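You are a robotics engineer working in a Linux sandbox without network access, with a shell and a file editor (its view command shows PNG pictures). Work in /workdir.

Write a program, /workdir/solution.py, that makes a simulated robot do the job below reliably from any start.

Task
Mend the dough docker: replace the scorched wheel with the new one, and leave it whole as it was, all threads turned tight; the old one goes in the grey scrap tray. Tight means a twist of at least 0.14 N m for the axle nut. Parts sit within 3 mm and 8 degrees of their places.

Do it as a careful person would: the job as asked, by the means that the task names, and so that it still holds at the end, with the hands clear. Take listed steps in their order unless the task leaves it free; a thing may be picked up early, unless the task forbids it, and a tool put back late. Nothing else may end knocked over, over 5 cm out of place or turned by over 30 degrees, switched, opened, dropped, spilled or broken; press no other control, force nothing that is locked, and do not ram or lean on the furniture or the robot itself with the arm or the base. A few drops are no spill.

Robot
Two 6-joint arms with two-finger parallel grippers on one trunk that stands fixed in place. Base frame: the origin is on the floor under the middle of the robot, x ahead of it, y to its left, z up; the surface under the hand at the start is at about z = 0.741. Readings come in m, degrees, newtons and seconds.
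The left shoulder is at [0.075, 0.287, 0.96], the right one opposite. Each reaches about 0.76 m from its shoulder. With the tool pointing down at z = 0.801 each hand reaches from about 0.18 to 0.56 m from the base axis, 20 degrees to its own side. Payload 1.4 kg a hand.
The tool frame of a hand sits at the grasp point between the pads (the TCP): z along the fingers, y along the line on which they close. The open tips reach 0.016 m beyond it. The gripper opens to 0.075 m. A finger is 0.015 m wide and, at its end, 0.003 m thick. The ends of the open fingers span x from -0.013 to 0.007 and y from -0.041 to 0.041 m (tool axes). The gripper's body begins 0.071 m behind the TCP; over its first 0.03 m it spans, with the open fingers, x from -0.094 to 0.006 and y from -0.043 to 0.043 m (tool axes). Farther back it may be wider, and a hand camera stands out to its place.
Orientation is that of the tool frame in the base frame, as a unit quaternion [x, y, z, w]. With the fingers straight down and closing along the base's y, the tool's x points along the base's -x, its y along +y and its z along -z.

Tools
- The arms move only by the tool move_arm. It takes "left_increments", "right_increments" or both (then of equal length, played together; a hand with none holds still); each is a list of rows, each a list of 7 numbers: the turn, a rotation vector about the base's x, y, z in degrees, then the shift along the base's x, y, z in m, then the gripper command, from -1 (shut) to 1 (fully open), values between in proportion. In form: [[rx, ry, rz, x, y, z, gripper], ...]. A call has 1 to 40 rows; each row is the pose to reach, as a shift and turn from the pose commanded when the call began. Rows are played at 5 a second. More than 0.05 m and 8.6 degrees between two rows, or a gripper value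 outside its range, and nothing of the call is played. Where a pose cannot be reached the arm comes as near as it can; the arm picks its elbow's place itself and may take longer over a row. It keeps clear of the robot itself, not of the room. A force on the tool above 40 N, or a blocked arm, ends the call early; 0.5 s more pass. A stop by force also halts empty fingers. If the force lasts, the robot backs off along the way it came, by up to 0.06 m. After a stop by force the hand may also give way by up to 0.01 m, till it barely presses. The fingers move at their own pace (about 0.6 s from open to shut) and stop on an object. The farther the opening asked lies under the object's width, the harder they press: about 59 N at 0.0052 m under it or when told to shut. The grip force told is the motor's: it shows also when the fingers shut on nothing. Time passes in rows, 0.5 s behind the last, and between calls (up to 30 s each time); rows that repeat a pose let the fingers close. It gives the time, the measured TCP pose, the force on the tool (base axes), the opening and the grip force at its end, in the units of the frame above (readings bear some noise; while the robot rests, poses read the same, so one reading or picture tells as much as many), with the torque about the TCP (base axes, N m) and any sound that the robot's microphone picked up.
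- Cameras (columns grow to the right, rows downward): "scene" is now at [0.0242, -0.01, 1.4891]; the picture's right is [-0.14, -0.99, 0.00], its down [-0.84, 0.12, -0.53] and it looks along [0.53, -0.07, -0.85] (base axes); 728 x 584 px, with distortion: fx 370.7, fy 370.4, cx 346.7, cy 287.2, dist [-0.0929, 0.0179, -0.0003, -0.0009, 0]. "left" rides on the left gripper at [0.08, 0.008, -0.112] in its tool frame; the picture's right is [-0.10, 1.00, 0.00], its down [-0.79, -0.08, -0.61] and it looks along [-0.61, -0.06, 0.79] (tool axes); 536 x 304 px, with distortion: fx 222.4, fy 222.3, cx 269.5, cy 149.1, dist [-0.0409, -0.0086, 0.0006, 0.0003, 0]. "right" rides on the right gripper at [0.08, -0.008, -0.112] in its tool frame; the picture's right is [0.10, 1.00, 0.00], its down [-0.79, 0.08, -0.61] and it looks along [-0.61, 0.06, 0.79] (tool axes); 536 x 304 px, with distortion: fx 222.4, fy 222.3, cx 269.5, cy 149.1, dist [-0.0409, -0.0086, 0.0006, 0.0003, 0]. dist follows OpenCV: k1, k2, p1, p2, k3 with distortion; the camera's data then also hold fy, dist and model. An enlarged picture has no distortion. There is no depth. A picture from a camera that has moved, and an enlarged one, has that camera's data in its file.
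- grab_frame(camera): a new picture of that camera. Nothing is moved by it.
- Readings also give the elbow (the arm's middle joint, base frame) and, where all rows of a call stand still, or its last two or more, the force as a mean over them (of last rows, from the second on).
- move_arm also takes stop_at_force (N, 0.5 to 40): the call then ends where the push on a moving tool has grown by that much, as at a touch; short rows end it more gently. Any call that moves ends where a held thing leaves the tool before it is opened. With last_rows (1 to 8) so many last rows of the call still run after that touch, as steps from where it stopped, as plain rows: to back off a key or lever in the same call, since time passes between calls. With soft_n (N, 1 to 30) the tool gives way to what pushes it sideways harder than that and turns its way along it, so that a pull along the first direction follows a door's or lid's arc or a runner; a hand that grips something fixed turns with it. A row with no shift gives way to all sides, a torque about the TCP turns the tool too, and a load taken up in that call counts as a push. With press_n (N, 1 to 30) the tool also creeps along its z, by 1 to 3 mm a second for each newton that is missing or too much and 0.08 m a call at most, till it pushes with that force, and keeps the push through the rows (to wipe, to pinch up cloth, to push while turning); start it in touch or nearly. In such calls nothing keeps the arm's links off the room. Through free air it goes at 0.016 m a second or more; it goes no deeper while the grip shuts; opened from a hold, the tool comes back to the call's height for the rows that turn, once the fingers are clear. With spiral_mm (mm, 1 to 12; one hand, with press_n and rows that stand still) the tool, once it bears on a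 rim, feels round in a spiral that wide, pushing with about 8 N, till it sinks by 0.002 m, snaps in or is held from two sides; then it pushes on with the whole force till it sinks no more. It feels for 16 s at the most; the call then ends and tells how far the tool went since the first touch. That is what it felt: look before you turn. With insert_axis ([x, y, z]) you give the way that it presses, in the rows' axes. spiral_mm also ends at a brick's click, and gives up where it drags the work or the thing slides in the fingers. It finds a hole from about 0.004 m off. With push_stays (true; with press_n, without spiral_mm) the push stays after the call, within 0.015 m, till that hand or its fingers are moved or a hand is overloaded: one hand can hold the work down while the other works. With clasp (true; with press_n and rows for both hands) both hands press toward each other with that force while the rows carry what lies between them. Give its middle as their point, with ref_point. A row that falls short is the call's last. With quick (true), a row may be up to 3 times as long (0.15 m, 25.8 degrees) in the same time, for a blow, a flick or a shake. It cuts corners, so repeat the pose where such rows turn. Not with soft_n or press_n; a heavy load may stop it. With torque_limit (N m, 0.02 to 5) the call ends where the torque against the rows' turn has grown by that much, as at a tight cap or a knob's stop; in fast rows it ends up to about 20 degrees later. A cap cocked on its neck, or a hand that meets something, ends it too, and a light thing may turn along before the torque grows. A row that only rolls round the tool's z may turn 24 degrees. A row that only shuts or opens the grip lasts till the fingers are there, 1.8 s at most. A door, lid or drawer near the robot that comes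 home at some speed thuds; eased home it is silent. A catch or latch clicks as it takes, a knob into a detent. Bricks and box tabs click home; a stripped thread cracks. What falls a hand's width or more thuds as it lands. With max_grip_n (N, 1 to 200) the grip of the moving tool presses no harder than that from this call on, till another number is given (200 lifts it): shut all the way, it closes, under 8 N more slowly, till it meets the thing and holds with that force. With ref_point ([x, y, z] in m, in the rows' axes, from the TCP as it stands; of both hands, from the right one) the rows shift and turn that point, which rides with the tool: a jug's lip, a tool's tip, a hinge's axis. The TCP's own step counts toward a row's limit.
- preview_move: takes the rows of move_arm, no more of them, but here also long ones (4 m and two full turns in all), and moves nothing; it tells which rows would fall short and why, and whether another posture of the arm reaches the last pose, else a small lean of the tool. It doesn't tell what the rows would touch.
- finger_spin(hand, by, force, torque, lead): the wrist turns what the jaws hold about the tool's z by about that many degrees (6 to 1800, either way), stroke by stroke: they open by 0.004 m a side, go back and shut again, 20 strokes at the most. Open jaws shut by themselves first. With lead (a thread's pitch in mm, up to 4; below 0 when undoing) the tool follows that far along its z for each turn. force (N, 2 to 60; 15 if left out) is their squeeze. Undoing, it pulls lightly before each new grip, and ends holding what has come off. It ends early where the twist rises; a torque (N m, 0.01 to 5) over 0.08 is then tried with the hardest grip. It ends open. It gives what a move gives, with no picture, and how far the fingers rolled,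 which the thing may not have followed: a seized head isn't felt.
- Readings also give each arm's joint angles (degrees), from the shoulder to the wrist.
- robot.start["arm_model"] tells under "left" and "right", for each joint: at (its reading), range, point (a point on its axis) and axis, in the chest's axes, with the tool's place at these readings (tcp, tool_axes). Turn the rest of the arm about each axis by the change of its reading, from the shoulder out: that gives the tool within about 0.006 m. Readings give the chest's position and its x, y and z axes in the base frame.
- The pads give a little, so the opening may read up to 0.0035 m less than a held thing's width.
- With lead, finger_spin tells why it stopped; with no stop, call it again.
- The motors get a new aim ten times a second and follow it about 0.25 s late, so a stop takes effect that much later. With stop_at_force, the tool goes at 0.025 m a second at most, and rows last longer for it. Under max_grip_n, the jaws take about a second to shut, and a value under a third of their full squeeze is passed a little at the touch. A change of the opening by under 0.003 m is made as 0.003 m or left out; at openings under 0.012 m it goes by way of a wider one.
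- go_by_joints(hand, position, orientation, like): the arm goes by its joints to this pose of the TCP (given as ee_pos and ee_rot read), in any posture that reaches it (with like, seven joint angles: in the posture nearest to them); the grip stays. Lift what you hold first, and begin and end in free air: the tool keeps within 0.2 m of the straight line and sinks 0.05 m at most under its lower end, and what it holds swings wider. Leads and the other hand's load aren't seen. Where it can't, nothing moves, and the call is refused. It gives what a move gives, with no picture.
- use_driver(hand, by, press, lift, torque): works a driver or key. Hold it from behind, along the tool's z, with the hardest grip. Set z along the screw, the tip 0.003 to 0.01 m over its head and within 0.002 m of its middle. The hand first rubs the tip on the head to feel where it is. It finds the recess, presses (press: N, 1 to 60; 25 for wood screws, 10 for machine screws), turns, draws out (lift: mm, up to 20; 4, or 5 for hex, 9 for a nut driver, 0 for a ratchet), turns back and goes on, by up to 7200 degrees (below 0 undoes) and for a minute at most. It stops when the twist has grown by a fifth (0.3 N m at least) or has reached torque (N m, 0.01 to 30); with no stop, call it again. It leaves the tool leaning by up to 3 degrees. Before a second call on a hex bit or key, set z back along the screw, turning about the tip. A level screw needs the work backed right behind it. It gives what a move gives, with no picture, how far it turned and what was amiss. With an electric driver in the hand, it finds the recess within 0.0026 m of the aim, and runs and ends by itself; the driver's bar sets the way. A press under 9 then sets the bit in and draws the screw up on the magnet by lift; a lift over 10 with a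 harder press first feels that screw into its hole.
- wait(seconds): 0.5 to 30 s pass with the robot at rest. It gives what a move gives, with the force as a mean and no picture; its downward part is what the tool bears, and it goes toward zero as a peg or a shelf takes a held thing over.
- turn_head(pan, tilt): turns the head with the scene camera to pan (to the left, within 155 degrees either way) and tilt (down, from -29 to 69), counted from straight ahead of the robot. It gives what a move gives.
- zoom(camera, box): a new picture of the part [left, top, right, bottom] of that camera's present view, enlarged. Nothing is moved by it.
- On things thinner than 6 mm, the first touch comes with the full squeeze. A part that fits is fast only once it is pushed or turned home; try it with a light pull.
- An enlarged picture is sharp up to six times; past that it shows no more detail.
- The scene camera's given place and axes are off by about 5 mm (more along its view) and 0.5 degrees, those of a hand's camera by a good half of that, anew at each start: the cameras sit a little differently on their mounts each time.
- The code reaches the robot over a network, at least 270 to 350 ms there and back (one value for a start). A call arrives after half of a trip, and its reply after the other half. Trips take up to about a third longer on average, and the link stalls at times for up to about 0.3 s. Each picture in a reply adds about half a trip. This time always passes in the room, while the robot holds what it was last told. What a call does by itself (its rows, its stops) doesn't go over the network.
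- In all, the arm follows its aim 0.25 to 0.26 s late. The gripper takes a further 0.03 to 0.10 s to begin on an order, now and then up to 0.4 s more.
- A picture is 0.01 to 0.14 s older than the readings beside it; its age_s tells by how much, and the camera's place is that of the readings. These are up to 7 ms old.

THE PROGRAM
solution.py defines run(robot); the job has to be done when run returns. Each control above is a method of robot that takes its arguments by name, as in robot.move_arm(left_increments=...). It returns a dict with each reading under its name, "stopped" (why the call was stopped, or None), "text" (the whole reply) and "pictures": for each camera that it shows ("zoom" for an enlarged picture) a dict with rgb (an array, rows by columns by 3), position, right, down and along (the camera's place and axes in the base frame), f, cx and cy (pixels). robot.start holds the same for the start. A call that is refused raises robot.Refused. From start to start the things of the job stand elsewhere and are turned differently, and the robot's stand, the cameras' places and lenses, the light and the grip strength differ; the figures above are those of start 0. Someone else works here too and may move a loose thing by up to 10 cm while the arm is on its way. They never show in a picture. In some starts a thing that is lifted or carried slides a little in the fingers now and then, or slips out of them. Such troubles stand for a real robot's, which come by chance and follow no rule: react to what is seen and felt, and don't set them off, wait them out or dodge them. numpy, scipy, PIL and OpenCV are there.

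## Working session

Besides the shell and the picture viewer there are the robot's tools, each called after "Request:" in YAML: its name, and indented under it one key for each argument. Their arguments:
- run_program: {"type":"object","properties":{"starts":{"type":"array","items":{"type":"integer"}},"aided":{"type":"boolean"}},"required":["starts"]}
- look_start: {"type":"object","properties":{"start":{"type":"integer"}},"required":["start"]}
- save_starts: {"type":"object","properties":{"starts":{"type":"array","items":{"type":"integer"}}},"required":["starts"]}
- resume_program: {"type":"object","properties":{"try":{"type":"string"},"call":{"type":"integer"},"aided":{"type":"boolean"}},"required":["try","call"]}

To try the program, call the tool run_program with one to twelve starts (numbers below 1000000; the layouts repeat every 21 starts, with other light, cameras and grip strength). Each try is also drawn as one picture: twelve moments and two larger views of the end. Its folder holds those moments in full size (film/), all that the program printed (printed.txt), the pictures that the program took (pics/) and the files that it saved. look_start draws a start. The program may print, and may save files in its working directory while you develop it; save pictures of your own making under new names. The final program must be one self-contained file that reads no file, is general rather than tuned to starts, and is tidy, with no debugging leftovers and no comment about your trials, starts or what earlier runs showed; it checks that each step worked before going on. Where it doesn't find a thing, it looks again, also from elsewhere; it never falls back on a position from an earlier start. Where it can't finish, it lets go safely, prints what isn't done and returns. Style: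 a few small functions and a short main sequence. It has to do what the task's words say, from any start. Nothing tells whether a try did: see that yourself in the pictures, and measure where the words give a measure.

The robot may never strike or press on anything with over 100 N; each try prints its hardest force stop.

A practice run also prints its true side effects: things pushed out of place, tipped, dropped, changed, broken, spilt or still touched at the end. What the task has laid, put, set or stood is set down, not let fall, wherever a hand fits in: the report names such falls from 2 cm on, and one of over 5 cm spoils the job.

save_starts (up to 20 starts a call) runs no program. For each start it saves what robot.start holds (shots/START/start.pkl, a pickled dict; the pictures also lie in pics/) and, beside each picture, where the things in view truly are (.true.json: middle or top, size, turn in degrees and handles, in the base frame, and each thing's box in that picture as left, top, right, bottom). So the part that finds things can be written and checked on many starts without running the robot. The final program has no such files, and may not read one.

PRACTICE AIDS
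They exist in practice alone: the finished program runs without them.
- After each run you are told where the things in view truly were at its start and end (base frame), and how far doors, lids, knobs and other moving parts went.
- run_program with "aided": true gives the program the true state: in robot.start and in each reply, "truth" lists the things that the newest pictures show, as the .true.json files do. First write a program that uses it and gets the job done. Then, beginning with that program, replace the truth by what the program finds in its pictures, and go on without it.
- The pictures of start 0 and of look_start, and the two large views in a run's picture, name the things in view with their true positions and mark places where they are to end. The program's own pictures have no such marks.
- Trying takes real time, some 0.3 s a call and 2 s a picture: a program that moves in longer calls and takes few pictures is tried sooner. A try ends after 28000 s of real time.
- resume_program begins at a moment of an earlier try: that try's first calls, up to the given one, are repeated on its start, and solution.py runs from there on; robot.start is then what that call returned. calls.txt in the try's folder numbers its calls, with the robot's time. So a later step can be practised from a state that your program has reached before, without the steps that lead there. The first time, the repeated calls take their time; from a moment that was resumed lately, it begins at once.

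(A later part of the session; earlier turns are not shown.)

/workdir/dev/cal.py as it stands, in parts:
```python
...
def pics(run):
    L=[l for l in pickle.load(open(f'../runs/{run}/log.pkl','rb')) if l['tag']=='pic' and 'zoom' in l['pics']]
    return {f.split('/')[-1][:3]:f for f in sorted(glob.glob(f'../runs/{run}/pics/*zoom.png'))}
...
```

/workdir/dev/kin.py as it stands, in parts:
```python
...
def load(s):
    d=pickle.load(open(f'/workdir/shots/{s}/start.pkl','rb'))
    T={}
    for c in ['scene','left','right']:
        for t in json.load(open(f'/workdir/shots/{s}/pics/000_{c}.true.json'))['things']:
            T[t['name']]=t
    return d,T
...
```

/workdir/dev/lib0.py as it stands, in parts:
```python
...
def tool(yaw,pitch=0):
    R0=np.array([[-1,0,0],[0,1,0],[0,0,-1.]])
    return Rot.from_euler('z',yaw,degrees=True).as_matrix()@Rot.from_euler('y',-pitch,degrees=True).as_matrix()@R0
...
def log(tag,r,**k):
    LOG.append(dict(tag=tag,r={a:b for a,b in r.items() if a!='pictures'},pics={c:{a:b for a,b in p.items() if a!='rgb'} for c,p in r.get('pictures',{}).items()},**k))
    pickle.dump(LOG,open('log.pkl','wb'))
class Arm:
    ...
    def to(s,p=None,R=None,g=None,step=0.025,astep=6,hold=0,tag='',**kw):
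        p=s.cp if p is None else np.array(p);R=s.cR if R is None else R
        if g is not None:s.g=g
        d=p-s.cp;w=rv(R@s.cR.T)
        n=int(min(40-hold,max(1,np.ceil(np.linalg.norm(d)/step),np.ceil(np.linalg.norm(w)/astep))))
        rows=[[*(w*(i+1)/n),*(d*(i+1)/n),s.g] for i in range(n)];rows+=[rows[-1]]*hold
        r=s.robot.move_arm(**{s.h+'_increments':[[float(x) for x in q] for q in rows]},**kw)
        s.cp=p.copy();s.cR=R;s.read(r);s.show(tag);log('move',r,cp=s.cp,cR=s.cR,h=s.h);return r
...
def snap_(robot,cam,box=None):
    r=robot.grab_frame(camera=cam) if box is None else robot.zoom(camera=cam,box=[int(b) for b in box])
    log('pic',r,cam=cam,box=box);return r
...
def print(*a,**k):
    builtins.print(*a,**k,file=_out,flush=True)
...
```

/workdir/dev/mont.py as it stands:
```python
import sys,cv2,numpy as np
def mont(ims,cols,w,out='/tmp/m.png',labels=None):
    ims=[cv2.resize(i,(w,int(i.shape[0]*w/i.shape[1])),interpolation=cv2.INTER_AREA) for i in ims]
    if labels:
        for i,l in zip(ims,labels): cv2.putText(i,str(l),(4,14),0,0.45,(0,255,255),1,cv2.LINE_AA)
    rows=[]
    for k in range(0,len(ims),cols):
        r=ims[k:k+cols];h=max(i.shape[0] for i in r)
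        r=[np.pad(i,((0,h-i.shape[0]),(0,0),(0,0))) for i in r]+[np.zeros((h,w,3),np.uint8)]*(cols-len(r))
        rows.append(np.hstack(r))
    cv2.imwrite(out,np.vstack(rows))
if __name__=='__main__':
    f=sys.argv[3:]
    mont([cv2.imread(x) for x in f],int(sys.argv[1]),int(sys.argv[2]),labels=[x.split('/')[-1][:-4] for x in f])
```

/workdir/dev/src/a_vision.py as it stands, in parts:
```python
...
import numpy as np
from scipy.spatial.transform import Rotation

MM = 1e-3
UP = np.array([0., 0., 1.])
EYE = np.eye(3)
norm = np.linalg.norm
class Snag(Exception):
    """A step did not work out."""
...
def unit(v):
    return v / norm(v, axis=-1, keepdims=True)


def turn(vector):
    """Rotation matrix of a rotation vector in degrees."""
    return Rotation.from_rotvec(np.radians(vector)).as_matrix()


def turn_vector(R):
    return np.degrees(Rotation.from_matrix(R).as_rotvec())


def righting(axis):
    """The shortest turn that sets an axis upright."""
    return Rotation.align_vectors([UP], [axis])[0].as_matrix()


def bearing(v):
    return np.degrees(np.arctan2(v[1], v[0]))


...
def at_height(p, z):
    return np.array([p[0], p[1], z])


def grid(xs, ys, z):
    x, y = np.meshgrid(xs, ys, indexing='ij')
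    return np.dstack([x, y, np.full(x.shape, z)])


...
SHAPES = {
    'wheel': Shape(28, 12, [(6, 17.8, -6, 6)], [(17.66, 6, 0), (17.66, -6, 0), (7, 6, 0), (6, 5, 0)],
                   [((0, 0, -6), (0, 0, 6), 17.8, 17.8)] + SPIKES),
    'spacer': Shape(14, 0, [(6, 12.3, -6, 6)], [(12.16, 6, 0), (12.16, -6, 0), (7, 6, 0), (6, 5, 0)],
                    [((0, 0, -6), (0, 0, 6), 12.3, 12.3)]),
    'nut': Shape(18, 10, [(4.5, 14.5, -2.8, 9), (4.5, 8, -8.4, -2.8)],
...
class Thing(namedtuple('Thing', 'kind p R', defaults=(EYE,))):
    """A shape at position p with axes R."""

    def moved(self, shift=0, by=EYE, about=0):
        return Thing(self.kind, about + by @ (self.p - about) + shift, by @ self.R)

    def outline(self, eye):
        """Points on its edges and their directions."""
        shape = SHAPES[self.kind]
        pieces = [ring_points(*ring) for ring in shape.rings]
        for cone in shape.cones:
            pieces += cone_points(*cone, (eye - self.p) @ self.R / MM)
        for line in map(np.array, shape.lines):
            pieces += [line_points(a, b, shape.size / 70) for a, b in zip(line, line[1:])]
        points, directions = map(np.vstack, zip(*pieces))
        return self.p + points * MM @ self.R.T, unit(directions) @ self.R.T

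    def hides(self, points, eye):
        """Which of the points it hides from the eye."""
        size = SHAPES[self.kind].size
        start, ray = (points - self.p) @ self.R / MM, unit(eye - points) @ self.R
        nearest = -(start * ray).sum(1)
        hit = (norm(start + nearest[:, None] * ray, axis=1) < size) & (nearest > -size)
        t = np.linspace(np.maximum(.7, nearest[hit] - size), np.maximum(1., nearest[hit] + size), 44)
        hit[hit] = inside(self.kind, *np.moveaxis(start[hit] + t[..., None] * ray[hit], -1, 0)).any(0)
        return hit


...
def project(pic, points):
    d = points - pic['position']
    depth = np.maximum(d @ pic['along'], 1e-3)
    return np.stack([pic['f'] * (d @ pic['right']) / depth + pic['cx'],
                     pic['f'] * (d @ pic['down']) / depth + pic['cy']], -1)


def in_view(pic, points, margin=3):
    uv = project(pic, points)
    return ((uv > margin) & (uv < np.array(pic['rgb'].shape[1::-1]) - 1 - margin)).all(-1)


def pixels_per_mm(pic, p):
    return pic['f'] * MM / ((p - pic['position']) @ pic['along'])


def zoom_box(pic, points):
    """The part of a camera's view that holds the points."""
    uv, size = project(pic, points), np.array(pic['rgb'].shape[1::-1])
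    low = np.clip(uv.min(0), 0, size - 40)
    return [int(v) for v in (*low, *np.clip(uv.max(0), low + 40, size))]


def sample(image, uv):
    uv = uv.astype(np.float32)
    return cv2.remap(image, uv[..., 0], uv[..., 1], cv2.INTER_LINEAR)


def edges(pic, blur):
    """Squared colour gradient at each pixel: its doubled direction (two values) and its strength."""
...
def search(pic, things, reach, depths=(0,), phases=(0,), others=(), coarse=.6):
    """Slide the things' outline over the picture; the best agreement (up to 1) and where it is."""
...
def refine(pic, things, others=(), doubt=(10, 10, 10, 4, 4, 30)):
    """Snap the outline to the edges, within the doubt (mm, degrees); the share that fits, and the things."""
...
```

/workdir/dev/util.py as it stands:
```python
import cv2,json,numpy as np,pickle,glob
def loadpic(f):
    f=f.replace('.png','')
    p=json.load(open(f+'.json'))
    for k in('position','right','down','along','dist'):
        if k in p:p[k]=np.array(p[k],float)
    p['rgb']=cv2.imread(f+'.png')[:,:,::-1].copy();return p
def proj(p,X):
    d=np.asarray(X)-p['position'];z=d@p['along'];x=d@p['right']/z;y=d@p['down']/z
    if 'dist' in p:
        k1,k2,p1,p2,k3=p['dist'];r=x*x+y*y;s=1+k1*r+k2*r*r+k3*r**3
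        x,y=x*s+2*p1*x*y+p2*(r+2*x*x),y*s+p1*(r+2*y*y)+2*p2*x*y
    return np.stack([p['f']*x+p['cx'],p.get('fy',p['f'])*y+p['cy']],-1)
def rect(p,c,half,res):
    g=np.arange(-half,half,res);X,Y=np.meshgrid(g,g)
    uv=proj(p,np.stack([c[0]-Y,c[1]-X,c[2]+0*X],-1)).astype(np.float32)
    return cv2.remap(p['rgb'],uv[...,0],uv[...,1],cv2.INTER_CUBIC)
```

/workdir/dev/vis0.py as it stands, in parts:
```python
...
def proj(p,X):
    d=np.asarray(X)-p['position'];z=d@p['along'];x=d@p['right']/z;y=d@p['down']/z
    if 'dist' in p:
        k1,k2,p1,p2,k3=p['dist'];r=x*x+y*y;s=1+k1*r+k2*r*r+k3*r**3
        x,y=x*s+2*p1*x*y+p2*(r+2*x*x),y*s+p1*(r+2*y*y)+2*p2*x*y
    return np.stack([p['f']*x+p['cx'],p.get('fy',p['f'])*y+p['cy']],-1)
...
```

```bash
cd /workdir/dev/src; cat > b_arm.py <<'E'


# ---------------------------------------------------------------- an arm and its camera

# How a part is held: the opening to come with and the width it reads when held (m), the height of the
# grip over the part's origin, how far the fingertips reach below the grip, and its underside (mm).
Hold = namedtuple('Hold', 'gap width rise below base')
HOLDS = {'nut': Hold(.048, .031, 3, 8, 8.4), 'wheel': Hold(.068, .0525, 0, 5, 6), 'spacer': Hold(.039, .0236, 0, 4.5, 6)}
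OPEN = .075
SQUEEZE = 25
PITCH = 30      # the fingers lean outward by this much: straight down they do not reach the top of the axle
AXES = 'right', 'down', 'along'


def tool_axes(heading, pitch):
    """Fingers down, leaning by the pitch toward the heading."""
    return turn(UP * heading) @ turn([0, -pitch, 0]) @ np.diag([-1., 1., -1.])


def hand_pose(kind, p, heading, pitch):
    """Pose of the tool that holds an upright part at p."""
    hold, R, slant = HOLDS[kind], tool_axes(heading, pitch), np.radians(pitch)
    pad = np.array([-.5, 0, 16 - (hold.below - 6.5 * np.sin(slant)) / np.cos(slant)])
    return p + (hold.rise * UP - R @ pad) * MM, R


class Arm:
    """Poses are (position, axes) of the tool, with the axes put right by what the camera has seen."""

    def __init__(self, robot, side):
        self.robot, self.side = robot, side
        self.lean, self.mount = EYE, None
        self.held = self.pitch = self.table = None
        self.read(robot.start)
        self.aim, self.gap = (self.p, self.R), OPEN
        pic = robot.start['pictures'][side]
        self.camera = dict(pic, position=(pic['position'] - self.p) @ self.R, **{a: pic[a] @ self.R for a in AXES})
        model, joints = robot.start['arm_model'][side], [0, 1, 3, 4, 5, 6]
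        self.model = {key: np.array(model[key], float)[joints] for key in ('at', 'range', 'point', 'axis')}
        self.model['point'] += robot.start['chest position']
        self.model['tool'] = np.add(model['tcp'], robot.start['chest position']), np.transpose(model['tool_axes'])

    def read(self, reply):
        self.p = np.array(reply[self.side + '_ee_pos'])
        self.R = self.lean @ Rotation.from_quat(reply[self.side + '_ee_rot']).as_matrix()
        self.width = reply[self.side + '_width']
        self.torque = reply[self.side + '_moment'][2]

    def heading(self, p):
        return bearing(p - self.model['point'][0])

    def solve(self, ps, Rs):
        """For many poses: whether the arm reaches each, and where its joints then are."""
        model, (tcp, tool) = self.model, self.model['tool']
        angles = np.tile(model['at'], (len(ps), 1))
        for _ in range(25):
            R, shift, points, axes = np.tile(EYE, (len(ps), 1, 1)), 0, [], []
            for point, axis, angle in zip(model['point'], unit(model['axis']), (angles - model['at']).T):
                points.append(R @ point + shift)
                axes.append(R @ axis)
                R = R @ turn(np.outer(angle, axis))
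                shift = points[-1] - R @ point
            points, axes, end = np.stack(points, 1), np.stack(axes, 1), R @ tcp + shift
            error = np.c_[ps - end, .2 * np.radians(turn_vector(Rs @ (R @ tool).swapaxes(1, 2)))]
            J = np.concatenate([np.cross(axes, end[:, None] - points), .2 * axes], 2)
            step = np.degrees(J @ np.linalg.solve(J.swapaxes(1, 2) @ J + 1e-4 * np.eye(6), error[..., None]))[..., 0]
            step *= 25 / np.maximum(25, abs(step).max(1, keepdims=True))
            angles = np.clip(angles + step, *(model['range'] + [4, -4]).T)
        return norm(error, axis=1) < MM, points

    def rows(self, poses):
        p0, R0 = self.aim
        rows = [[*turn_vector(R @ R0.T) @ self.lean, *(p - p0), self.gap / OPEN * 2 - 1] for p, R in poses]
        return {self.side + '_increments': np.array(rows).tolist()}

    def can_reach(self, *poses):
        return 'fall short' not in self.robot.preview_move(**self.rows(poses))['text']

    def move(self, *poses, gap=None, step=.025, angle=7, **options):
        """Go straight through the poses; whether the arm got to the last."""
        self.gap = self.gap if gap is None else gap
        path = [self.aim]
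        for p, R in poses:
            p0, R0 = path[-1]
            rotation = turn_vector(R @ R0.T)
            count = int(max(norm(p - p0) / step, norm(rotation) / angle) + .999) or 1
            path += [(p0 + t * (p - p0), turn(t * rotation) @ R0) for t in np.arange(1, count + 1) / count]
        for first in range(1, len(path), 40):
            reply = self.robot.move_arm(**self.rows(path[first:first + 40]), **options)
            self.read(reply)
            self.aim = path[first:first + 40][-1]
            if reply['stopped'] or 'out of reach' in reply['text']:
                self.aim = self.p, self.R
                return False
        return True

    def go(self, *poses, **options):
        if not self.move(*poses, **options):
            raise Snag(f'the {self.side} arm was stopped on its way')

    def aim_for(self, p, R):
        """The command that brings the tool to a pose if it keeps trailing as it does now."""
        return self.aim[0] + p - self.p, R @ self.R.T @ self.aim[1]

    def settle(self, p, R, step=.008):
        """Come to a pose exactly, from above: friction holds the arm too low whenever it has risen."""
        if self.p[2] > p[2] + .012:
            self.go((p + .008 * UP, R), step=step)
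        for _ in range(3):
            goal = at_height(p, min(p[2], self.p[2]))
            if norm(goal - self.p) < .6 * MM and norm(turn_vector(R @ self.R.T)) < .7:
                break
            self.go(self.aim_for(goal, R), step=.004)

    def lower(self, p, R):
        """Sink toward a pose in short steps; whether it got there without bearing on something."""
        behind = 0
        for _ in range(40):
            if self.p[2] < p[2] + .7 * MM:
                return True
            z = max(p[2], self.p[2] - .004)
            self.go(self.aim_for(at_height(p, z), R))
            behind = max(0, behind + self.p[2] - z)
            if behind > .0035:
                break
        return False

    def rise(self, z, step=.008):
        if z > self.aim[0][2]:
            self.go((at_height(self.aim[0], z), self.aim[1]), step=step)

    def shut(self):
        self.go(self.aim, gap=0, max_grip_n=SQUEEZE)

    def open(self, gap):
        self.held = None
        self.go(self.aim, gap=gap)

    def grips(self, kind):
        return abs(self.width - HOLDS[kind].width) < .004

    def fingers(self):
        return [Thing('finger', self.p + self.R[:, 1] * side * self.width / 2, self.R * [1, side, 1])
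                for side in (1, -1)]

    def in_hand(self):
        return self.held.moved(self.p, self.R)

    def look(self, middle, radius):
        """An enlarged picture of a ball, with the camera's place put right."""
        lens = self.camera['position'] - (0 if self.mount is None else self.mount)
        view = dict(self.camera, position=self.p + self.R @ lens, **{a: self.R @ self.camera[a] for a in AXES})
        box = zoom_box(view, middle + radius * np.array([view['right'], view['down']]).sum(0) * [[1], [-1]])
        pic = self.robot.zoom(camera=self.side, box=box)['pictures']['zoom']
        self.p = pic['position'] - self.lean.T @ self.R @ self.camera['position']
        return dict(pic, position=self.p + self.R @ lens, **{a: self.lean @ pic[a] for a in AXES})

    def calibrate(self):
        """Find from the open fingers in its picture where the camera really sits."""
        pic = self.look(self.p, .032)
        _, fingers = search(pic, self.fingers(), .012, np.arange(-10, 11, 2) * MM)
        fit, fingers = refine(pic, fingers, doubt=(10, 10, 10, .01, .01, .01))
        if fit > .6:
            self.mount = (fingers[0].p - self.fingers()[0].p) @ self.R

    def level(self, things):
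        """Correct the tool's axes by things that are known to stand upright; these things, corrected."""
        by = righting(things[0].R[:, 2])
        self.lean, self.R, self.aim = by @ self.lean, by @ self.R, (self.aim[0], by @ self.aim[1])
        return [thing.moved(0, by, self.p) for thing in things]
E
cat > c_bench.py <<'E'


# ---------------------------------------------------------------- what stands where

LEVELS = 11                 # wheels and spacers in turn, from the foot of the axle
AXLE_HEIGHT = .1675         # top of the axle over the table
NUT_TIGHT, NUT_FREE = -.0049, .0026     # the nut's origin over the top of the axle
# Jig, upright, handle and fork as blocks (mm): middle along the frame, half length, half width, height.
DOCKER = [(76, 124, 39, 16), (71, 3, 13, 102), (133, 62, 13, 104), (138, 9, 25, 104)]
# The hand as balls (mm, tool axes): one finger from its pad, and the body with wrist, camera and line of sight.
FINGER = [(x, 4, z, 4) for x, z in ((2, 12), (2, -3), (2, -20), (2, -40), (2, -60), (-4, 12), (-14, 1), (-23, -14),
                                    (-34, -32), (-48, -52))]
BODY = [(x, y, z, 10) for x in (-86, -58, -30, -2) for y in (-40, -13, 13, 40) for z in (-80, -100)] + \
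       [(-44, 0, z, 38) for z in (-125, -160, -195)] + \
       [(80, 0, -112, 26), (45, 0, -125, 18), (10, 0, -135, 18), (55, 0, -85, 10), (30, 0, -50, 10)]
Way = namedtuple('Way', 'arm p heading pitch')


def kind_at(level):
    return 'spacer' if level % 2 else 'wheel'


def on_axle(axle, level):
    return Thing(kind_at(level), axle.p - axle.R[:, 2] * (22.5 + 11.9 * (LEVELS - 1 - level)) * MM, axle.R)


def nut_on(axle, height):
    return Thing('nut', axle.p + axle.R[:, 2] * height, axle.R)


def block(p, top, yaw=0, length=0, width=0, rounding=0):
    """Something that stands on the table: a rounded rectangle (half sizes) up to a height."""
    return [p[0], p[1], top, np.radians(yaw), length, width, rounding]


def distances(points, blocks):
    """From each point to the nearest block."""
    best = np.ones(points.shape[:-1])
    for x, y, top, yaw, length, width, rounding in blocks:
        dx, dy, over = np.moveaxis(points - [x, y, top], -1, 0)
        u, v = dx * np.cos(yaw) + dy * np.sin(yaw), dy * np.cos(yaw) - dx * np.sin(yaw)
        aside = np.hypot(np.maximum(abs(u) - length, 0), np.maximum(abs(v) - width, 0)) - rounding
        best = np.minimum(best, np.hypot(np.maximum(aside, 0), np.maximum(over, 0)))
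    return best


def hand_balls(gap):
    finger = np.add(FINGER, [0, gap / MM / 2, 0, 0])
    return np.vstack([finger, finger * [1, -1, 1, 1], BODY]) * MM


def roughness(pic, points):
    """Strength of the edges at the points; that of bare table stays under 1."""
    blur = pixels_per_mm(pic, points.reshape(-1, 3).mean(0)) * 1.5
    strength = cv2.dilate(edges(pic, blur)[..., 2], np.ones((int(blur * 4) + 1,) * 2))
    return np.sqrt(sample(strength, project(pic, points))) * in_view(pic, points) / .3


def wall_shade(pic, tray):
    """Brightness of the tray's walls against what lies round it."""
    rim, _ = tray.outline(pic['position'])
    walls, around = rim - .012 * UP, rim + .3 * (rim - tray.p) * [1, 1, 0]
    dark, bright = (np.median(sample(pic['rgb'], project(pic, points)[None])) for points in (walls, around))
    return dark / (bright + 1)


class Bench:
    """What is known of the table: the docker, the tray, the loose parts by name, and other clutter."""

    def __init__(self, robot):
        self.robot = robot
        self.arms = [Arm(robot, side) for side in ('left', 'right')]
        self.table = .741
        self.arm = self.axle = self.frame = self.tray = self.scorched = None
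        self.count, self.nut = LEVELS, NUT_TIGHT
        self.loose, self.clutter = {}, np.zeros((0, 3))

    @property
    def cruise(self):
        """Height of the tool at which whatever it holds clears the docker."""
        return self.table + AXLE_HEIGHT + .045

    def stack(self):
        """The docker's parts from the top down."""
        nut = [] if self.nut is None else [nut_on(self.axle, self.nut)]
        return nut + [on_axle(self.axle, level) for level in reversed(range(self.count))]

    def blocks(self, but=None):
        along = turn(UP * self.frame)[:, 0]
        blocks = [block(self.axle.p + along * u * MM, self.table + top * MM, self.frame, length * MM, width * MM)
                  for u, length, width, top in DOCKER]
        if but != 'stack':
            blocks.append(block(self.axle.p, self.axle.p[2], rounding=.006))
            blocks += [block(part.p, part.p[2] + .009, rounding=SHAPES[part.kind].size * MM) for part in self.stack()[:3]]
        blocks += [block(part.p, self.table + .016, rounding=SHAPES[part.kind].size * MM)
                   for name, part in self.loose.items() if name != but]
        if self.tray:
            walls = [((0, 0), .075, .055)] if but != 'tray' else \
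                    [wall for s in (1, -1) for wall in (((0, s * .053), .075, .002), ((s * .073, 0), .002, .055))]
            blocks += [block(self.tray.p + self.tray.R[:, :2] @ at, self.table + .03, bearing(self.tray.R[:, 0]), *size)
                       for at, *size in walls]
        return blocks

    def map_clutter(self, pics):
        """Note where the table is not bare although nothing known stands there or hides it."""
        cells = grid(np.arange(.2, .85, .008), np.arange(-.45, .55, .008), self.table)
        cells = cells[np.max([roughness(pic, cells) for pic in pics], 0) > 1]
        ray = pics[0]['position'] - cells
        sight = cells + ray / ray[:, 2:] * np.arange(0, .18, .012)[:, None, None]
        self.clutter = cells[distances(sight, self.blocks()).min(0) > .018]

    def clutter_room(self, points):
        """From each point to the nearest clutter, which may be of any height."""
        if not len(self.clutter):
            return np.ones(points.shape[:-1])
        return cKDTree(self.clutter[:, :2]).query(points[..., :2], distance_upper_bound=.1)[0]

    def room(self, arm, ways, kind, gap, but):
        """For each way of holding a part: the clearance to known things (below 0 if out of reach) and to clutter."""
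        ps, Rs = map(np.array, zip(*(hand_pose(kind, *way[1:]) for way in ways)))
        outward = unit((ps - arm.model['point'][0]) * [1, 1, 0]) * .008
        low, joints = arm.solve(ps + outward, Rs)
        high, _ = arm.solve(np.c_[ps[:, :2], np.full(len(ps), self.cruise)] + outward, Rs)
        balls = hand_balls(gap)
        hand = ps[:, None] + balls[:, :3] @ Rs.swapaxes(1, 2)
        forearm = joints[:, 3, None] + np.linspace(0, 1, 8)[:, None] * (joints[:, 2] - joints[:, 3])[:, None]
        blocks = self.blocks(but)
        known = np.c_[distances(hand, blocks) - balls[:, 3], distances(forearm, blocks) - .04].min(1)
        return np.where(low & high, known, -1), (self.clutter_room(hand) - balls[:, 3]).min(1)

    def best_way(self, ways, kind, gap, but, costs=0, also=None):
        """The way with the most room and the most natural hand that the robot can take, or None."""
        known, clutter = np.zeros((2, len(ways)))
        for arm in {way.arm for way in ways}:
            own = [i for i, way in enumerate(ways) if way.arm is arm]
            known[own], clutter[own] = self.room(arm, [ways[i] for i in own], kind, gap, but)
        odd = np.array([abs(way.heading - way.arm.heading(way.p)) + 2 * abs(way.pitch - PITCH) for way in ways])
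        costs = costs + odd * 1e-3 - 12 * np.minimum(known, .025) - 4 * np.minimum(clutter, .03)
        for i in [i for i in np.argsort(costs) if known[i] > .004][:30]:
            arm, (p, R) = ways[i].arm, hand_pose(kind, *ways[i][1:])
            above = at_height(arm.aim[0], max(self.cruise, arm.aim[0][2])), arm.aim[1]
            if arm.can_reach(above, (at_height(p, self.cruise), R), (p, R)) and (not also or also(ways[i])):
                return ways[i]
        return None

    def way_to_take(self, name, part, arms, pitches):
        ways = [Way(arm, part.p, arm.heading(part.p) + swing, pitch)
                for arm in arms for pitch in pitches for swing in range(-90, 91, 5)]
        return self.best_way(ways, part.kind, HOLDS[part.kind].gap, name)

    def way_to_park(self, arm, kind, near, also=None):
        """A free spot for the part in the hand, as near as may be to a place."""
        size = SHAPES[kind].size * MM
        spots = grid(np.arange(.26, .62, .02), np.arange(-.36, .5, .02), self.table + HOLDS[kind].base * MM).reshape(-1, 3)
        free = np.minimum(distances(at_height_all(spots, 0), self.blocks()), self.clutter_room(spots)) - size
        spots = spots[free > .04]
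        ways = [Way(arm, spot, arm.heading(spot) + swing, arm.pitch) for spot in spots for swing in (0, -25, 25)]
        costs = np.array([norm((way.p - near)[:2]) for way in ways])
        return self.best_way(ways, kind, HOLDS[kind].gap, None, costs, also)

    def way_into_tray(self, arms, pitches):
        offsets = grid(np.arange(-.03, .031, .01), np.arange(-.015, .016, .005), .004 + HOLDS['wheel'].base * MM)
        spots = self.tray.p + offsets.reshape(-1, 3) @ self.tray.R.T
        ways = [Way(arm, spot, arm.heading(spot) + swing, pitch)
                for arm in arms for pitch in pitches for spot in spots for swing in range(-60, 61, 10)]
        costs = np.array([3 * norm(way.p - self.tray.p) for way in ways])
        return self.best_way(ways, 'wheel', .06, 'tray', costs)


def at_height_all(points, z):
    return points * [1, 1, 0] + z * UP
E
sed -i 's/^from scipy.spatial.transform import Rotation/from scipy.spatial import cKDTree\nfrom scipy.spatial.transform import Rotation/' a_vision.py
cd ..; cat > build.sh <<'E'
#!/bin/sh
cd /workdir/dev; cat src/[a-z]_*.py > prog.py
E
chmod +x build.sh; ./build.sh
cat > t6.py <<'E'
import sys,time,pickle
from prog import *
from sv import surveys
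from mont import mont
np.set_printoptions(precision=2,suppress=True,linewidth=200)
class Fake:
    def __init__(s,n): s.start=pickle.load(open(f'/workdir/shots/{n}/start.pkl','rb'))
    def preview_move(s,**k): return dict(text='ok')
ims=[]
for n in (5,17):
    r=Fake(n);B=Bench(r);pic=r.start['pictures']['scene']
    import vis0
    im=cv2.resize(pic['rgb'][:,:,::-1],None,fx=3,fy=3,interpolation=cv2.INTER_CUBIC)
    a=B.arms[0];b=hand_balls(.075);P=a.p+b[:,:3]@a.R.T
    ok,J=a.solve(a.p[None],a.R[None]);print(ok,J[0],r.start['left_elbow'])
    F=J[0,3]+np.linspace(0,1,8)[:,None]*(J[0,2]-J[0,3])
    for p,rad in list(zip(P,b[:,3]))+[(f,.04) for f in F]:
        uv=vis0.proj(pic,p)*3;cv2.circle(im,tuple(uv.astype(int)),int(rad/MM*pixels_per_mm(pic,p)*3),(0,255,0),1,cv2.LINE_AA)
    ims.append(im[300:1150,0:950])
mont(ims,2,800)
E
rm -f /tmp/m.png; python3 t6.py
```

```text
[False] [[0.06 0.3  0.92]
 [0.08 0.3  0.96]
 [0.12 0.29 1.22]
 [0.36 0.24 1.27]
 [0.4  0.23 1.2 ]
 [0.36 0.24 1.16]] [0.1151, 0.2889, 1.2221]
[False] [[0.06 0.3  0.92]
 [0.08 0.3  0.96]
 [0.1  0.31 1.22]
 [0.34 0.34 1.27]
 [0.39 0.35 1.2 ]
 [0.35 0.35 1.16]] [0.0979, 0.3059, 1.223]
```

View /tmp/m.png

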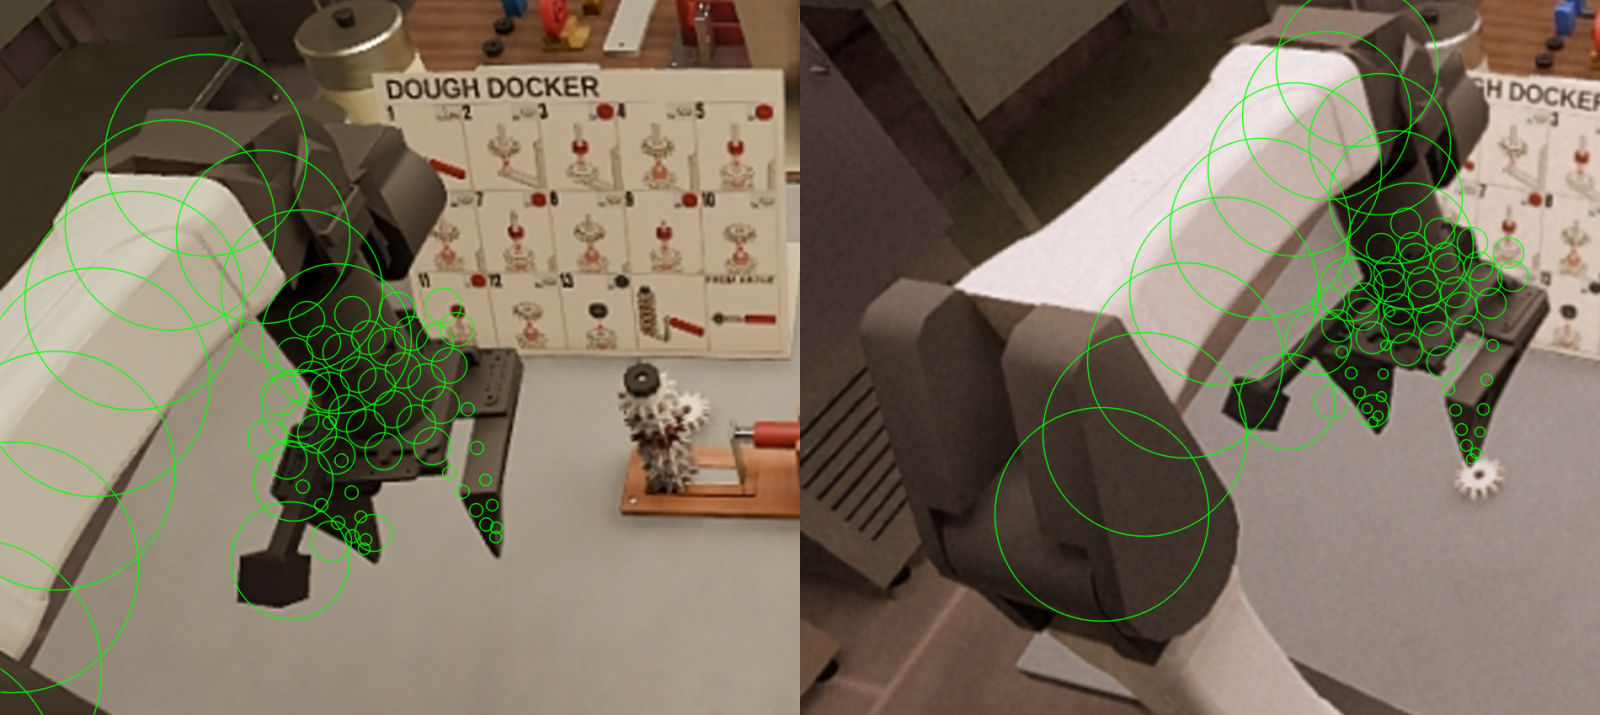

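```bash
cd /workdir/dev; cat > e6.py <<'E'
def run(robot):
    L=Arm(robot,'left');R=Arm(robot,'right')
    R.to([.25,-.2,1.0],tool(60,30),g=1);R.to([.36,-.06,1.02],tool(85,55),g=1)
    L.to([.36,.22,1.0],tool(0,20),g=1);snap_(robot,'right');snap_(robot,'right',[130,80,400,300])
    L.to(g=0);snap_(robot,'right',[130,80,400,300]);L.to(g=1)
    L.to([.36,.22,1.0],tool(-70,20),g=1);snap_(robot,'right',[130,80,400,300])
    L.to(g=0);snap_(robot,'right',[130,80,400,300])
    R.to([.25,-.35,1.0],tool(0,30),g=1)
    L.to([.48,.2,1.05],tool(-10,85),g=1);pic=snap_(robot,'scene')['pictures']['scene'];look(robot,'scene',pic,L.p-L.R[:,2]*.08,.13)
    L.to(g=0);look(robot,'scene',pic,L.p-L.R[:,2]*.08,.13)
E
cat vis0.py lib0.py e6.py > ../solution.py
```

```text
(no output)
```

Request:
run_program:
  starts: [9]
  aided: true

```text
start 9: the program ran to its end; ended at 29 s after 18 calls; force stops 0; side effects: none; picture: runs/011_start9/film.png
truly, at the start (base frame, m): spiked wheel middle [0.493, 0.117, 0.757], turned -84.0 degrees; spiked wheel middle [0.493, 0.117, 0.781], turned -84.0 degrees; spiked wheel middle [0.493, 0.117, 0.805], turned -84.0 degrees; new wheel middle [0.476, 0.375, 0.737], turned -143.0 degrees; spiked wheel middle [0.493, 0.117, 0.852], turned -84.0 degrees; spiked wheel middle [0.493, 0.117, 0.876], turned -84.0 degrees; axle nut middle [0.493, 0.117, 0.896], turned -22.0 degrees; scorched wheel middle [0.493, 0.117, 0.829], turned -84.0 degrees; grey scrap tray top [0.486, -0.209, 0.735], turned -109.0 degrees; docker frame middle [0.502, 0.027, 0.821], turned -84.0 degrees; scrap tray middle [0.486, -0.209, 0.746], turned -109.0 degrees
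truly, at the end (base frame, m): spiked wheel middle [0.493, 0.117, 0.757], turned -84.0 degrees; spacer middle [0.493, 0.117, 0.769], turned -84.0 degrees; spiked wheel middle [0.493, 0.117, 0.781], turned -84.0 degrees; spacer middle [0.493, 0.117, 0.793], turned -84.0 degrees; spiked wheel middle [0.493, 0.117, 0.805], turned -84.0 degrees; spacer middle [0.493, 0.117, 0.817], turned -84.0 degrees; new wheel middle [0.476, 0.375, 0.737], turned -143.0 degrees; spacer middle [0.493, 0.117, 0.841], turned -84.0 degrees; spiked wheel middle [0.493, 0.117, 0.852], turned -84.0 degrees; spacer middle [0.493, 0.117, 0.864], turned -84.0 degrees; spiked wheel middle [0.493, 0.117, 0.876], turned -84.0 degrees; axle nut middle [0.493, 0.117, 0.896], turned -22.0 degrees; scorched wheel middle [0.493, 0.117, 0.829], turned -84.0 degrees; grey scrap tray top [0.486, -0.209, 0.735], turned -109.0 degrees; docker frame middle [0.502, 0.027, 0.821], turned -84.0 degrees; scrap tray middle [0.486, -0.209, 0.746], turned -109.0 degrees
```

```bash
cd /workdir/dev; cat > t7.py <<'E'
from prog import *
from util import loadpic
import pickle,glob
from mont import mont
L=[l for l in pickle.load(open('../runs/011_start9/log.pkl','rb'))]
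Z=sorted(glob.glob('../runs/011_start9/pics/*zoom.png'));k=0;ims=[]
for l in L:
    if l['tag']=='move':last=l['r']
    if l['tag']=='pic' and 'zoom' in l['pics']:
        pic=loadpic(Z[k]);k+=1;p=np.array(last['left_ee_pos']);R=Rotation.from_quat(last['left_ee_rot']).as_matrix()
        im=cv2.resize((255*(pic['rgb'][:,:,::-1]/255.)**.6).astype(np.uint8),None,fx=1.5,fy=1.5)
        v=(p-pic['position'])@R;side=abs(v[1])>abs(v[0])
        pt=(lambda a,z:[a,0,z]) if side else (lambda a,z:[-44,a,z])
        def line(A,B,c):
            q=project(pic,p+np.array([A,B])*MM@R.T)*1.5;cv2.line(im,tuple(q[0].astype(int)),tuple(q[1].astype(int)),c,1,cv2.LINE_AA)
        for a in range(-100,101,50):line(pt(a,0),pt(a,-200),(0,255,0) if a else (0,0,255))
        for z in range(0,-201,-50):line(pt(-100,z),pt(100,z),(0,255,0) if z else (0,0,255))
        ims.append(im)
mont(ims,3,660)
E
rm -f /tmp/m.png; python3 t7.py
```

```text
(no output)
```

View /tmp/m.png

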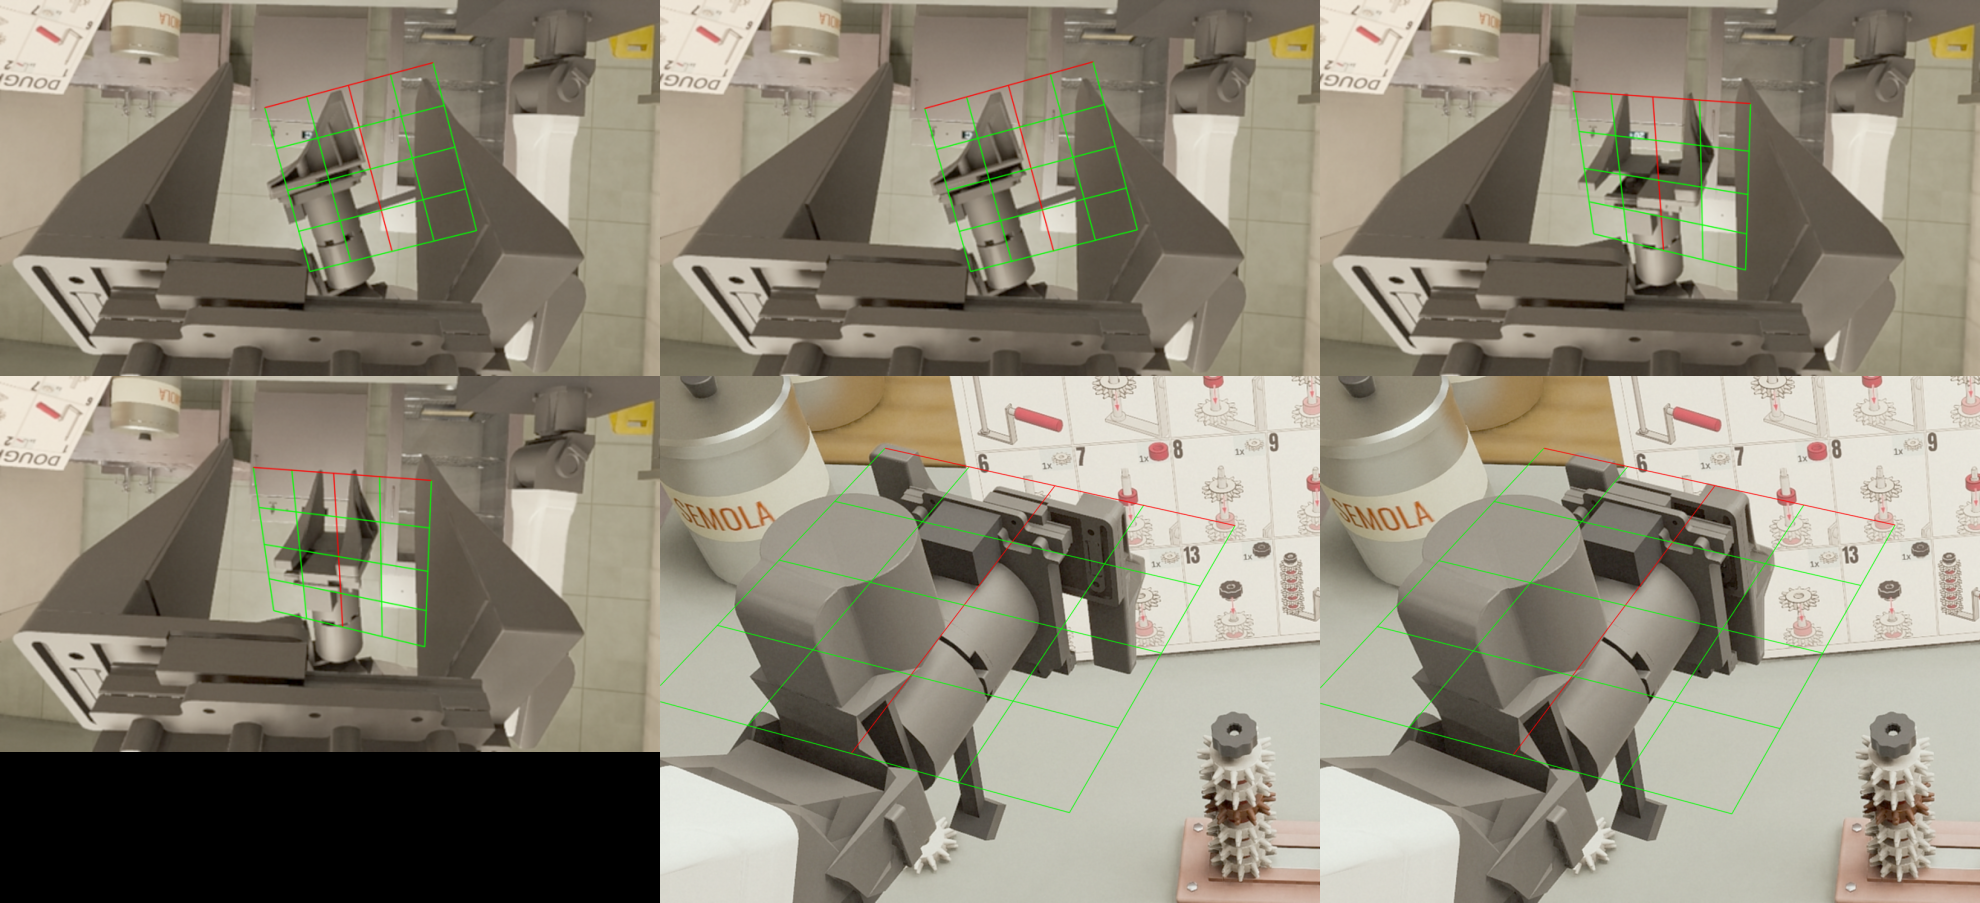

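```bash
cd /workdir; grep -v '^ *\[' runs/006_start1/out.txt | cut -c1-170 | sed -n '8,24p;100,112p'; grep 'nut-wheel' runs/006_start1/out.txt | cut -c1-150
```

```text
 l t=14.2 p [0.5011 0.0231 0.9229] cmd-p mm [ 0.1 -0.4 -0.3] rot [ 0.1 -0.3 -0.1] F [-4.   2.4 -1. ] M [-0.01  0.01 -0.03] w 0.056 0.1 
arc -45 l t=16.3 p [0.5041 0.0246 0.9241] cmd-p mm [ 0.7  0.7 -1.4] rot [0.2 0.3 0.1] F [-2.8  1.1  0. ] M [-0.01 -0.04  0.05] w 0.049 0.0 
   nut-wheel [ 1.6256  0.5394 16.6026] fits 0.57 0.7 nut in tool [ 2.6568 -1.2188 16.3992] tilt 0.6391993387828843
grip 0 l t=19.6 p [0.5032 0.0237 0.924 ] cmd-p mm [ 1.6  1.6 -1.3] rot [-0.   0.   0.2] F [ 2.8 -1.9  1.9] M [0.03 0.   0.  ] w 0.031 19.6 
arc 45 l t=22.8 p [0.5007 0.0191 0.9251] cmd-p mm [-0.2 -0.8 -2.4] rot [0.3 0.2 0.4] F [-5.3  6.   1. ] M [ 0.03 -0.05 -0.04] w 0.031 19.6 
open l t=24.0 p [0.5009 0.0181 0.9251] cmd-p mm [-0.4  0.2 -2.4] rot [0.3 0.3 0.4] F [ 0.1 -0.3  0.9] M [-0.04  0.02 -0.01] w 0.049 0.0 
arc -45 l t=27.3 p [0.5034 0.0236 0.9247] cmd-p mm [ 1.4  1.7 -2. ] rot [0.1 0.3 0.1] F [-2.6  1.6 -1.2] M [-0.06 -0.01  0.  ] w 0.049 0.1 
grip 1 l t=29.3 p [0.5036 0.0248 0.9239] cmd-p mm [ 1.2  0.5 -1.2] rot [-0.1 -0.1 -0.1] F [-0.7  0.6  1.1] M [0.   0.   0.01] w 0.031 19.4 
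arc 45 l t=32.5 p [0.5013 0.0183 0.9254] cmd-p mm [-0.8  0.  -2.4] rot [0.3 0.1 0.3] F [-4.9  3.6  0.4] M [ 0.06 -0.09 -0.08] w 0.031 19.2 
open l t=33.8 p [0.5007 0.0189 0.9233] cmd-p mm [-0.2 -0.6 -0.3] rot [0.2 0.1 0.2] F [ 0.1 -0.2  0.8] M [-0.02 -0.01 -0.03] w 0.049 0.0 
arc -45 l t=37.0 p [0.5048 0.0251 0.925 ] cmd-p mm [-0.   0.2 -2. ] rot [-0.   0.1  0. ] F [-5.5  2.4  0.5] M [0.03 0.01 0.02] w 0.049 0.1 
grip 2 l t=39.0 p [0.5036 0.0244 0.9234] cmd-p mm [ 1.2  0.9 -0.4] rot [-0.1 -0.1  0.2] F [-0.4  0.   0.3] M [-0.04  0.   -0.06] w 0.031 19.2 
arc 45 l t=42.3 p [0.5004 0.0176 0.9248] cmd-p mm [ 0.   0.7 -1.5] rot [0.1 0.3 0.6] F [-5.3  3.3  0.7] M [ 0.01 -0.04 -0.08] w 0.031 19.1 
open l t=43.5 p [0.501  0.0186 0.925 ] cmd-p mm [-0.6 -0.3 -1.7] rot [0.1 0.1 0.2] F [-1.4  0.9  0. ] M [ 0.   -0.02  0.01] w 0.049 0.1 
arc -45 l t=46.8 p [0.5044 0.0244 0.9252] cmd-p mm [ 0.3  0.9 -1.9] rot [-0.1  0.4 -0.1] F [-4.6  1.8 -0.7] M [-0.03 -0.01  0.02] w 0.049 0.0 
grip 3 l t=48.8 p [0.5037 0.0247 0.9242] cmd-p mm [ 1.   0.6 -0.9] rot [ 0.  -0.1 -0.1] F [ 1.1 -0.3  1.4] M [0.07 0.01 0.01] w 0.031 19.0 
arc 45 l t=52.1 p [0.5008 0.0192 0.9258] cmd-p mm [-0.4 -0.9 -2.2] rot [0.3 0.3 0.6] F [-3.8  1.7 -0.5] M [-0.02 -0.04  0.  ] w 0.031 19.7 
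grip 21 l t=231.1 p [0.5041 0.0245 0.9281] cmd-p mm [0.5 0.9 0.6] rot [ 0.  -0.1  0.2] F [0.5 0.3 0.1] M [ 0.05 -0.03 -0.03] w 0.0308 19.3 
arc 45 l t=234.3 p [0.5021 0.0198 0.93  ] cmd-p mm [-1.9 -1.4 -1. ] rot [0.2 0.2 0.3] F [-3.1  2.4 -0.5] M [ 0.05  0.04 -0.08] w 0.0308 19.7 
open l t=235.5 p [0.5009 0.0184 0.9291] cmd-p mm [-0.7 -0.  -0.1] rot [0.2 0.1 0.2] F [ 1.  -0.7  0.1] M [-0.02  0.02 -0.02] w 0.0488 0.0 
arc -45 l t=238.8 p [0.5044 0.0244 0.931 ] cmd-p mm [ 0.2  1.  -2. ] rot [ 0.3  0.3 -0.1] F [-5.5  3.  -0.7] M [ 0.04 -0.05  0.07] w 0.0488 0.0 
grip 22 l t=240.7 p [0.5044 0.0243 0.9295] cmd-p mm [ 0.2  1.1 -0.5] rot [0.1 0.  0.2] F [0.9 0.  0.8] M [-0.04  0.03  0.03] w 0.0308 19.3 
arc 45 l t=243.9 p [0.5002 0.0181 0.9307] cmd-p mm [ 0.   0.3 -1.4] rot [0.2 0.3 0.3] F [-4.3  3.9  0.4] M [-0.02 -0.06 -0.09] w 0.0308 19.1 
open l t=245.1 p [0.5013 0.0187 0.9311] cmd-p mm [-1.1 -0.3 -1.8] rot [0.3 0.2 0.3] F [-1.3  1.1 -0.7] M [ 0.   -0.03 -0.01] w 0.0486 0.1 
arc -45 l t=248.4 p [0.5043 0.0246 0.9316] cmd-p mm [ 0.2  0.8 -2.3] rot [ 0.3  0.5 -0.1] F [-5.4  2.2 -1.5] M [ 0.03 -0.06  0.04] w 0.0486 0.1 
grip 23 l t=250.2 p [0.5039 0.0244 0.9328] cmd-p mm [ 0.6  1.  -3.5] rot [0.1 0.1 0. ] F [-2.   0.6  0.7] M [ 0.04 -0.03 -0.01] w 0.0308 19.3 
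arc 45 l t=253.5 p [0.5017 0.0203 0.935 ] cmd-p mm [-1.5 -1.9 -5.4] rot [0.5 0.6 0.5] F [ 2.2 -1.4  2.9] M [ 0.12 -0.07 -0.07] w 0.0306 18.5 
open l t=254.7 p [0.5013 0.0192 0.9347] cmd-p mm [-1.1 -0.8 -5.1] rot [0.3 0.6 0.6] F [-0.8  0.3  0.3] M [ 0.04 -0.01 -0.02] w 0.0486 0.1 
arc -45 l t=258.2 p [0.5042 0.0234 0.9329] cmd-p mm [ 0.3  2.  -3.3] rot [0.1 0.3 0. ] F [ 0.9 -0.5  1.3] M [-0.02  0.   -0.03] w 0.0486 0.0 
   nut-wheel [ 1.5047  0.3505 24.1562] fits 0.58 0.72 nut in tool [ 4.7579 -1.1924 16.514 ] tilt 0.40339160679585423
   nut-wheel [ 1.6256  0.5394 16.6026] fits 0.57 0.7 nut in tool [ 2.6568 -1.2188 16.3992] tilt 0.6391993387828843
   nut-wheel [ 1.6411  0.3531 17.8577] fits 0.6 0.75 nut in tool [ 2.8067 -1.5275 16.3015] tilt 0.6751501495385013
   nut-wheel [ 1.8035 -0.2227 19.1587] fits 0.5 0.72 nut in tool [ 2.877  -1.4244 16.8742] tilt 0.5338624745343188
   nut-wheel [ 1.5889  0.3355 20.4712] fits 0.62 0.76 nut in tool [ 2.9717 -1.0198 16.5334] tilt 0.5634769458092262
   nut-wheel [ 1.6697  0.4053 21.6091] fits 0.56 0.75 nut in tool [ 2.7438 -3.0218 17.2295] tilt 0.5558551823264711
   nut-wheel [ 1.134  -0.3947 23.1564] fits 0.59 0.74 nut in tool [ 2.5956 -1.6066 17.045 ] tilt 0.5324830987581352
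   nut-wheel [ 1.5047  0.3505 24.1562] fits 0.58 0.72 nut in tool [ 4.7579 -1.1924 16.514 ] tilt 0.40339160679585423
   nut-wheel [ 1.0039 -0.4352 24.3125] fits 0.58 0.71 nut in tool [ 4.7432 -1.6018 16.8383] tilt 0.5890379575323694
   nut-wheel [ 0.1829  0.266  25.2269] fits 0.48 0.74 nut in tool [ 4.2571 -0.7377 18.7616] tilt 1.032776359773286
```

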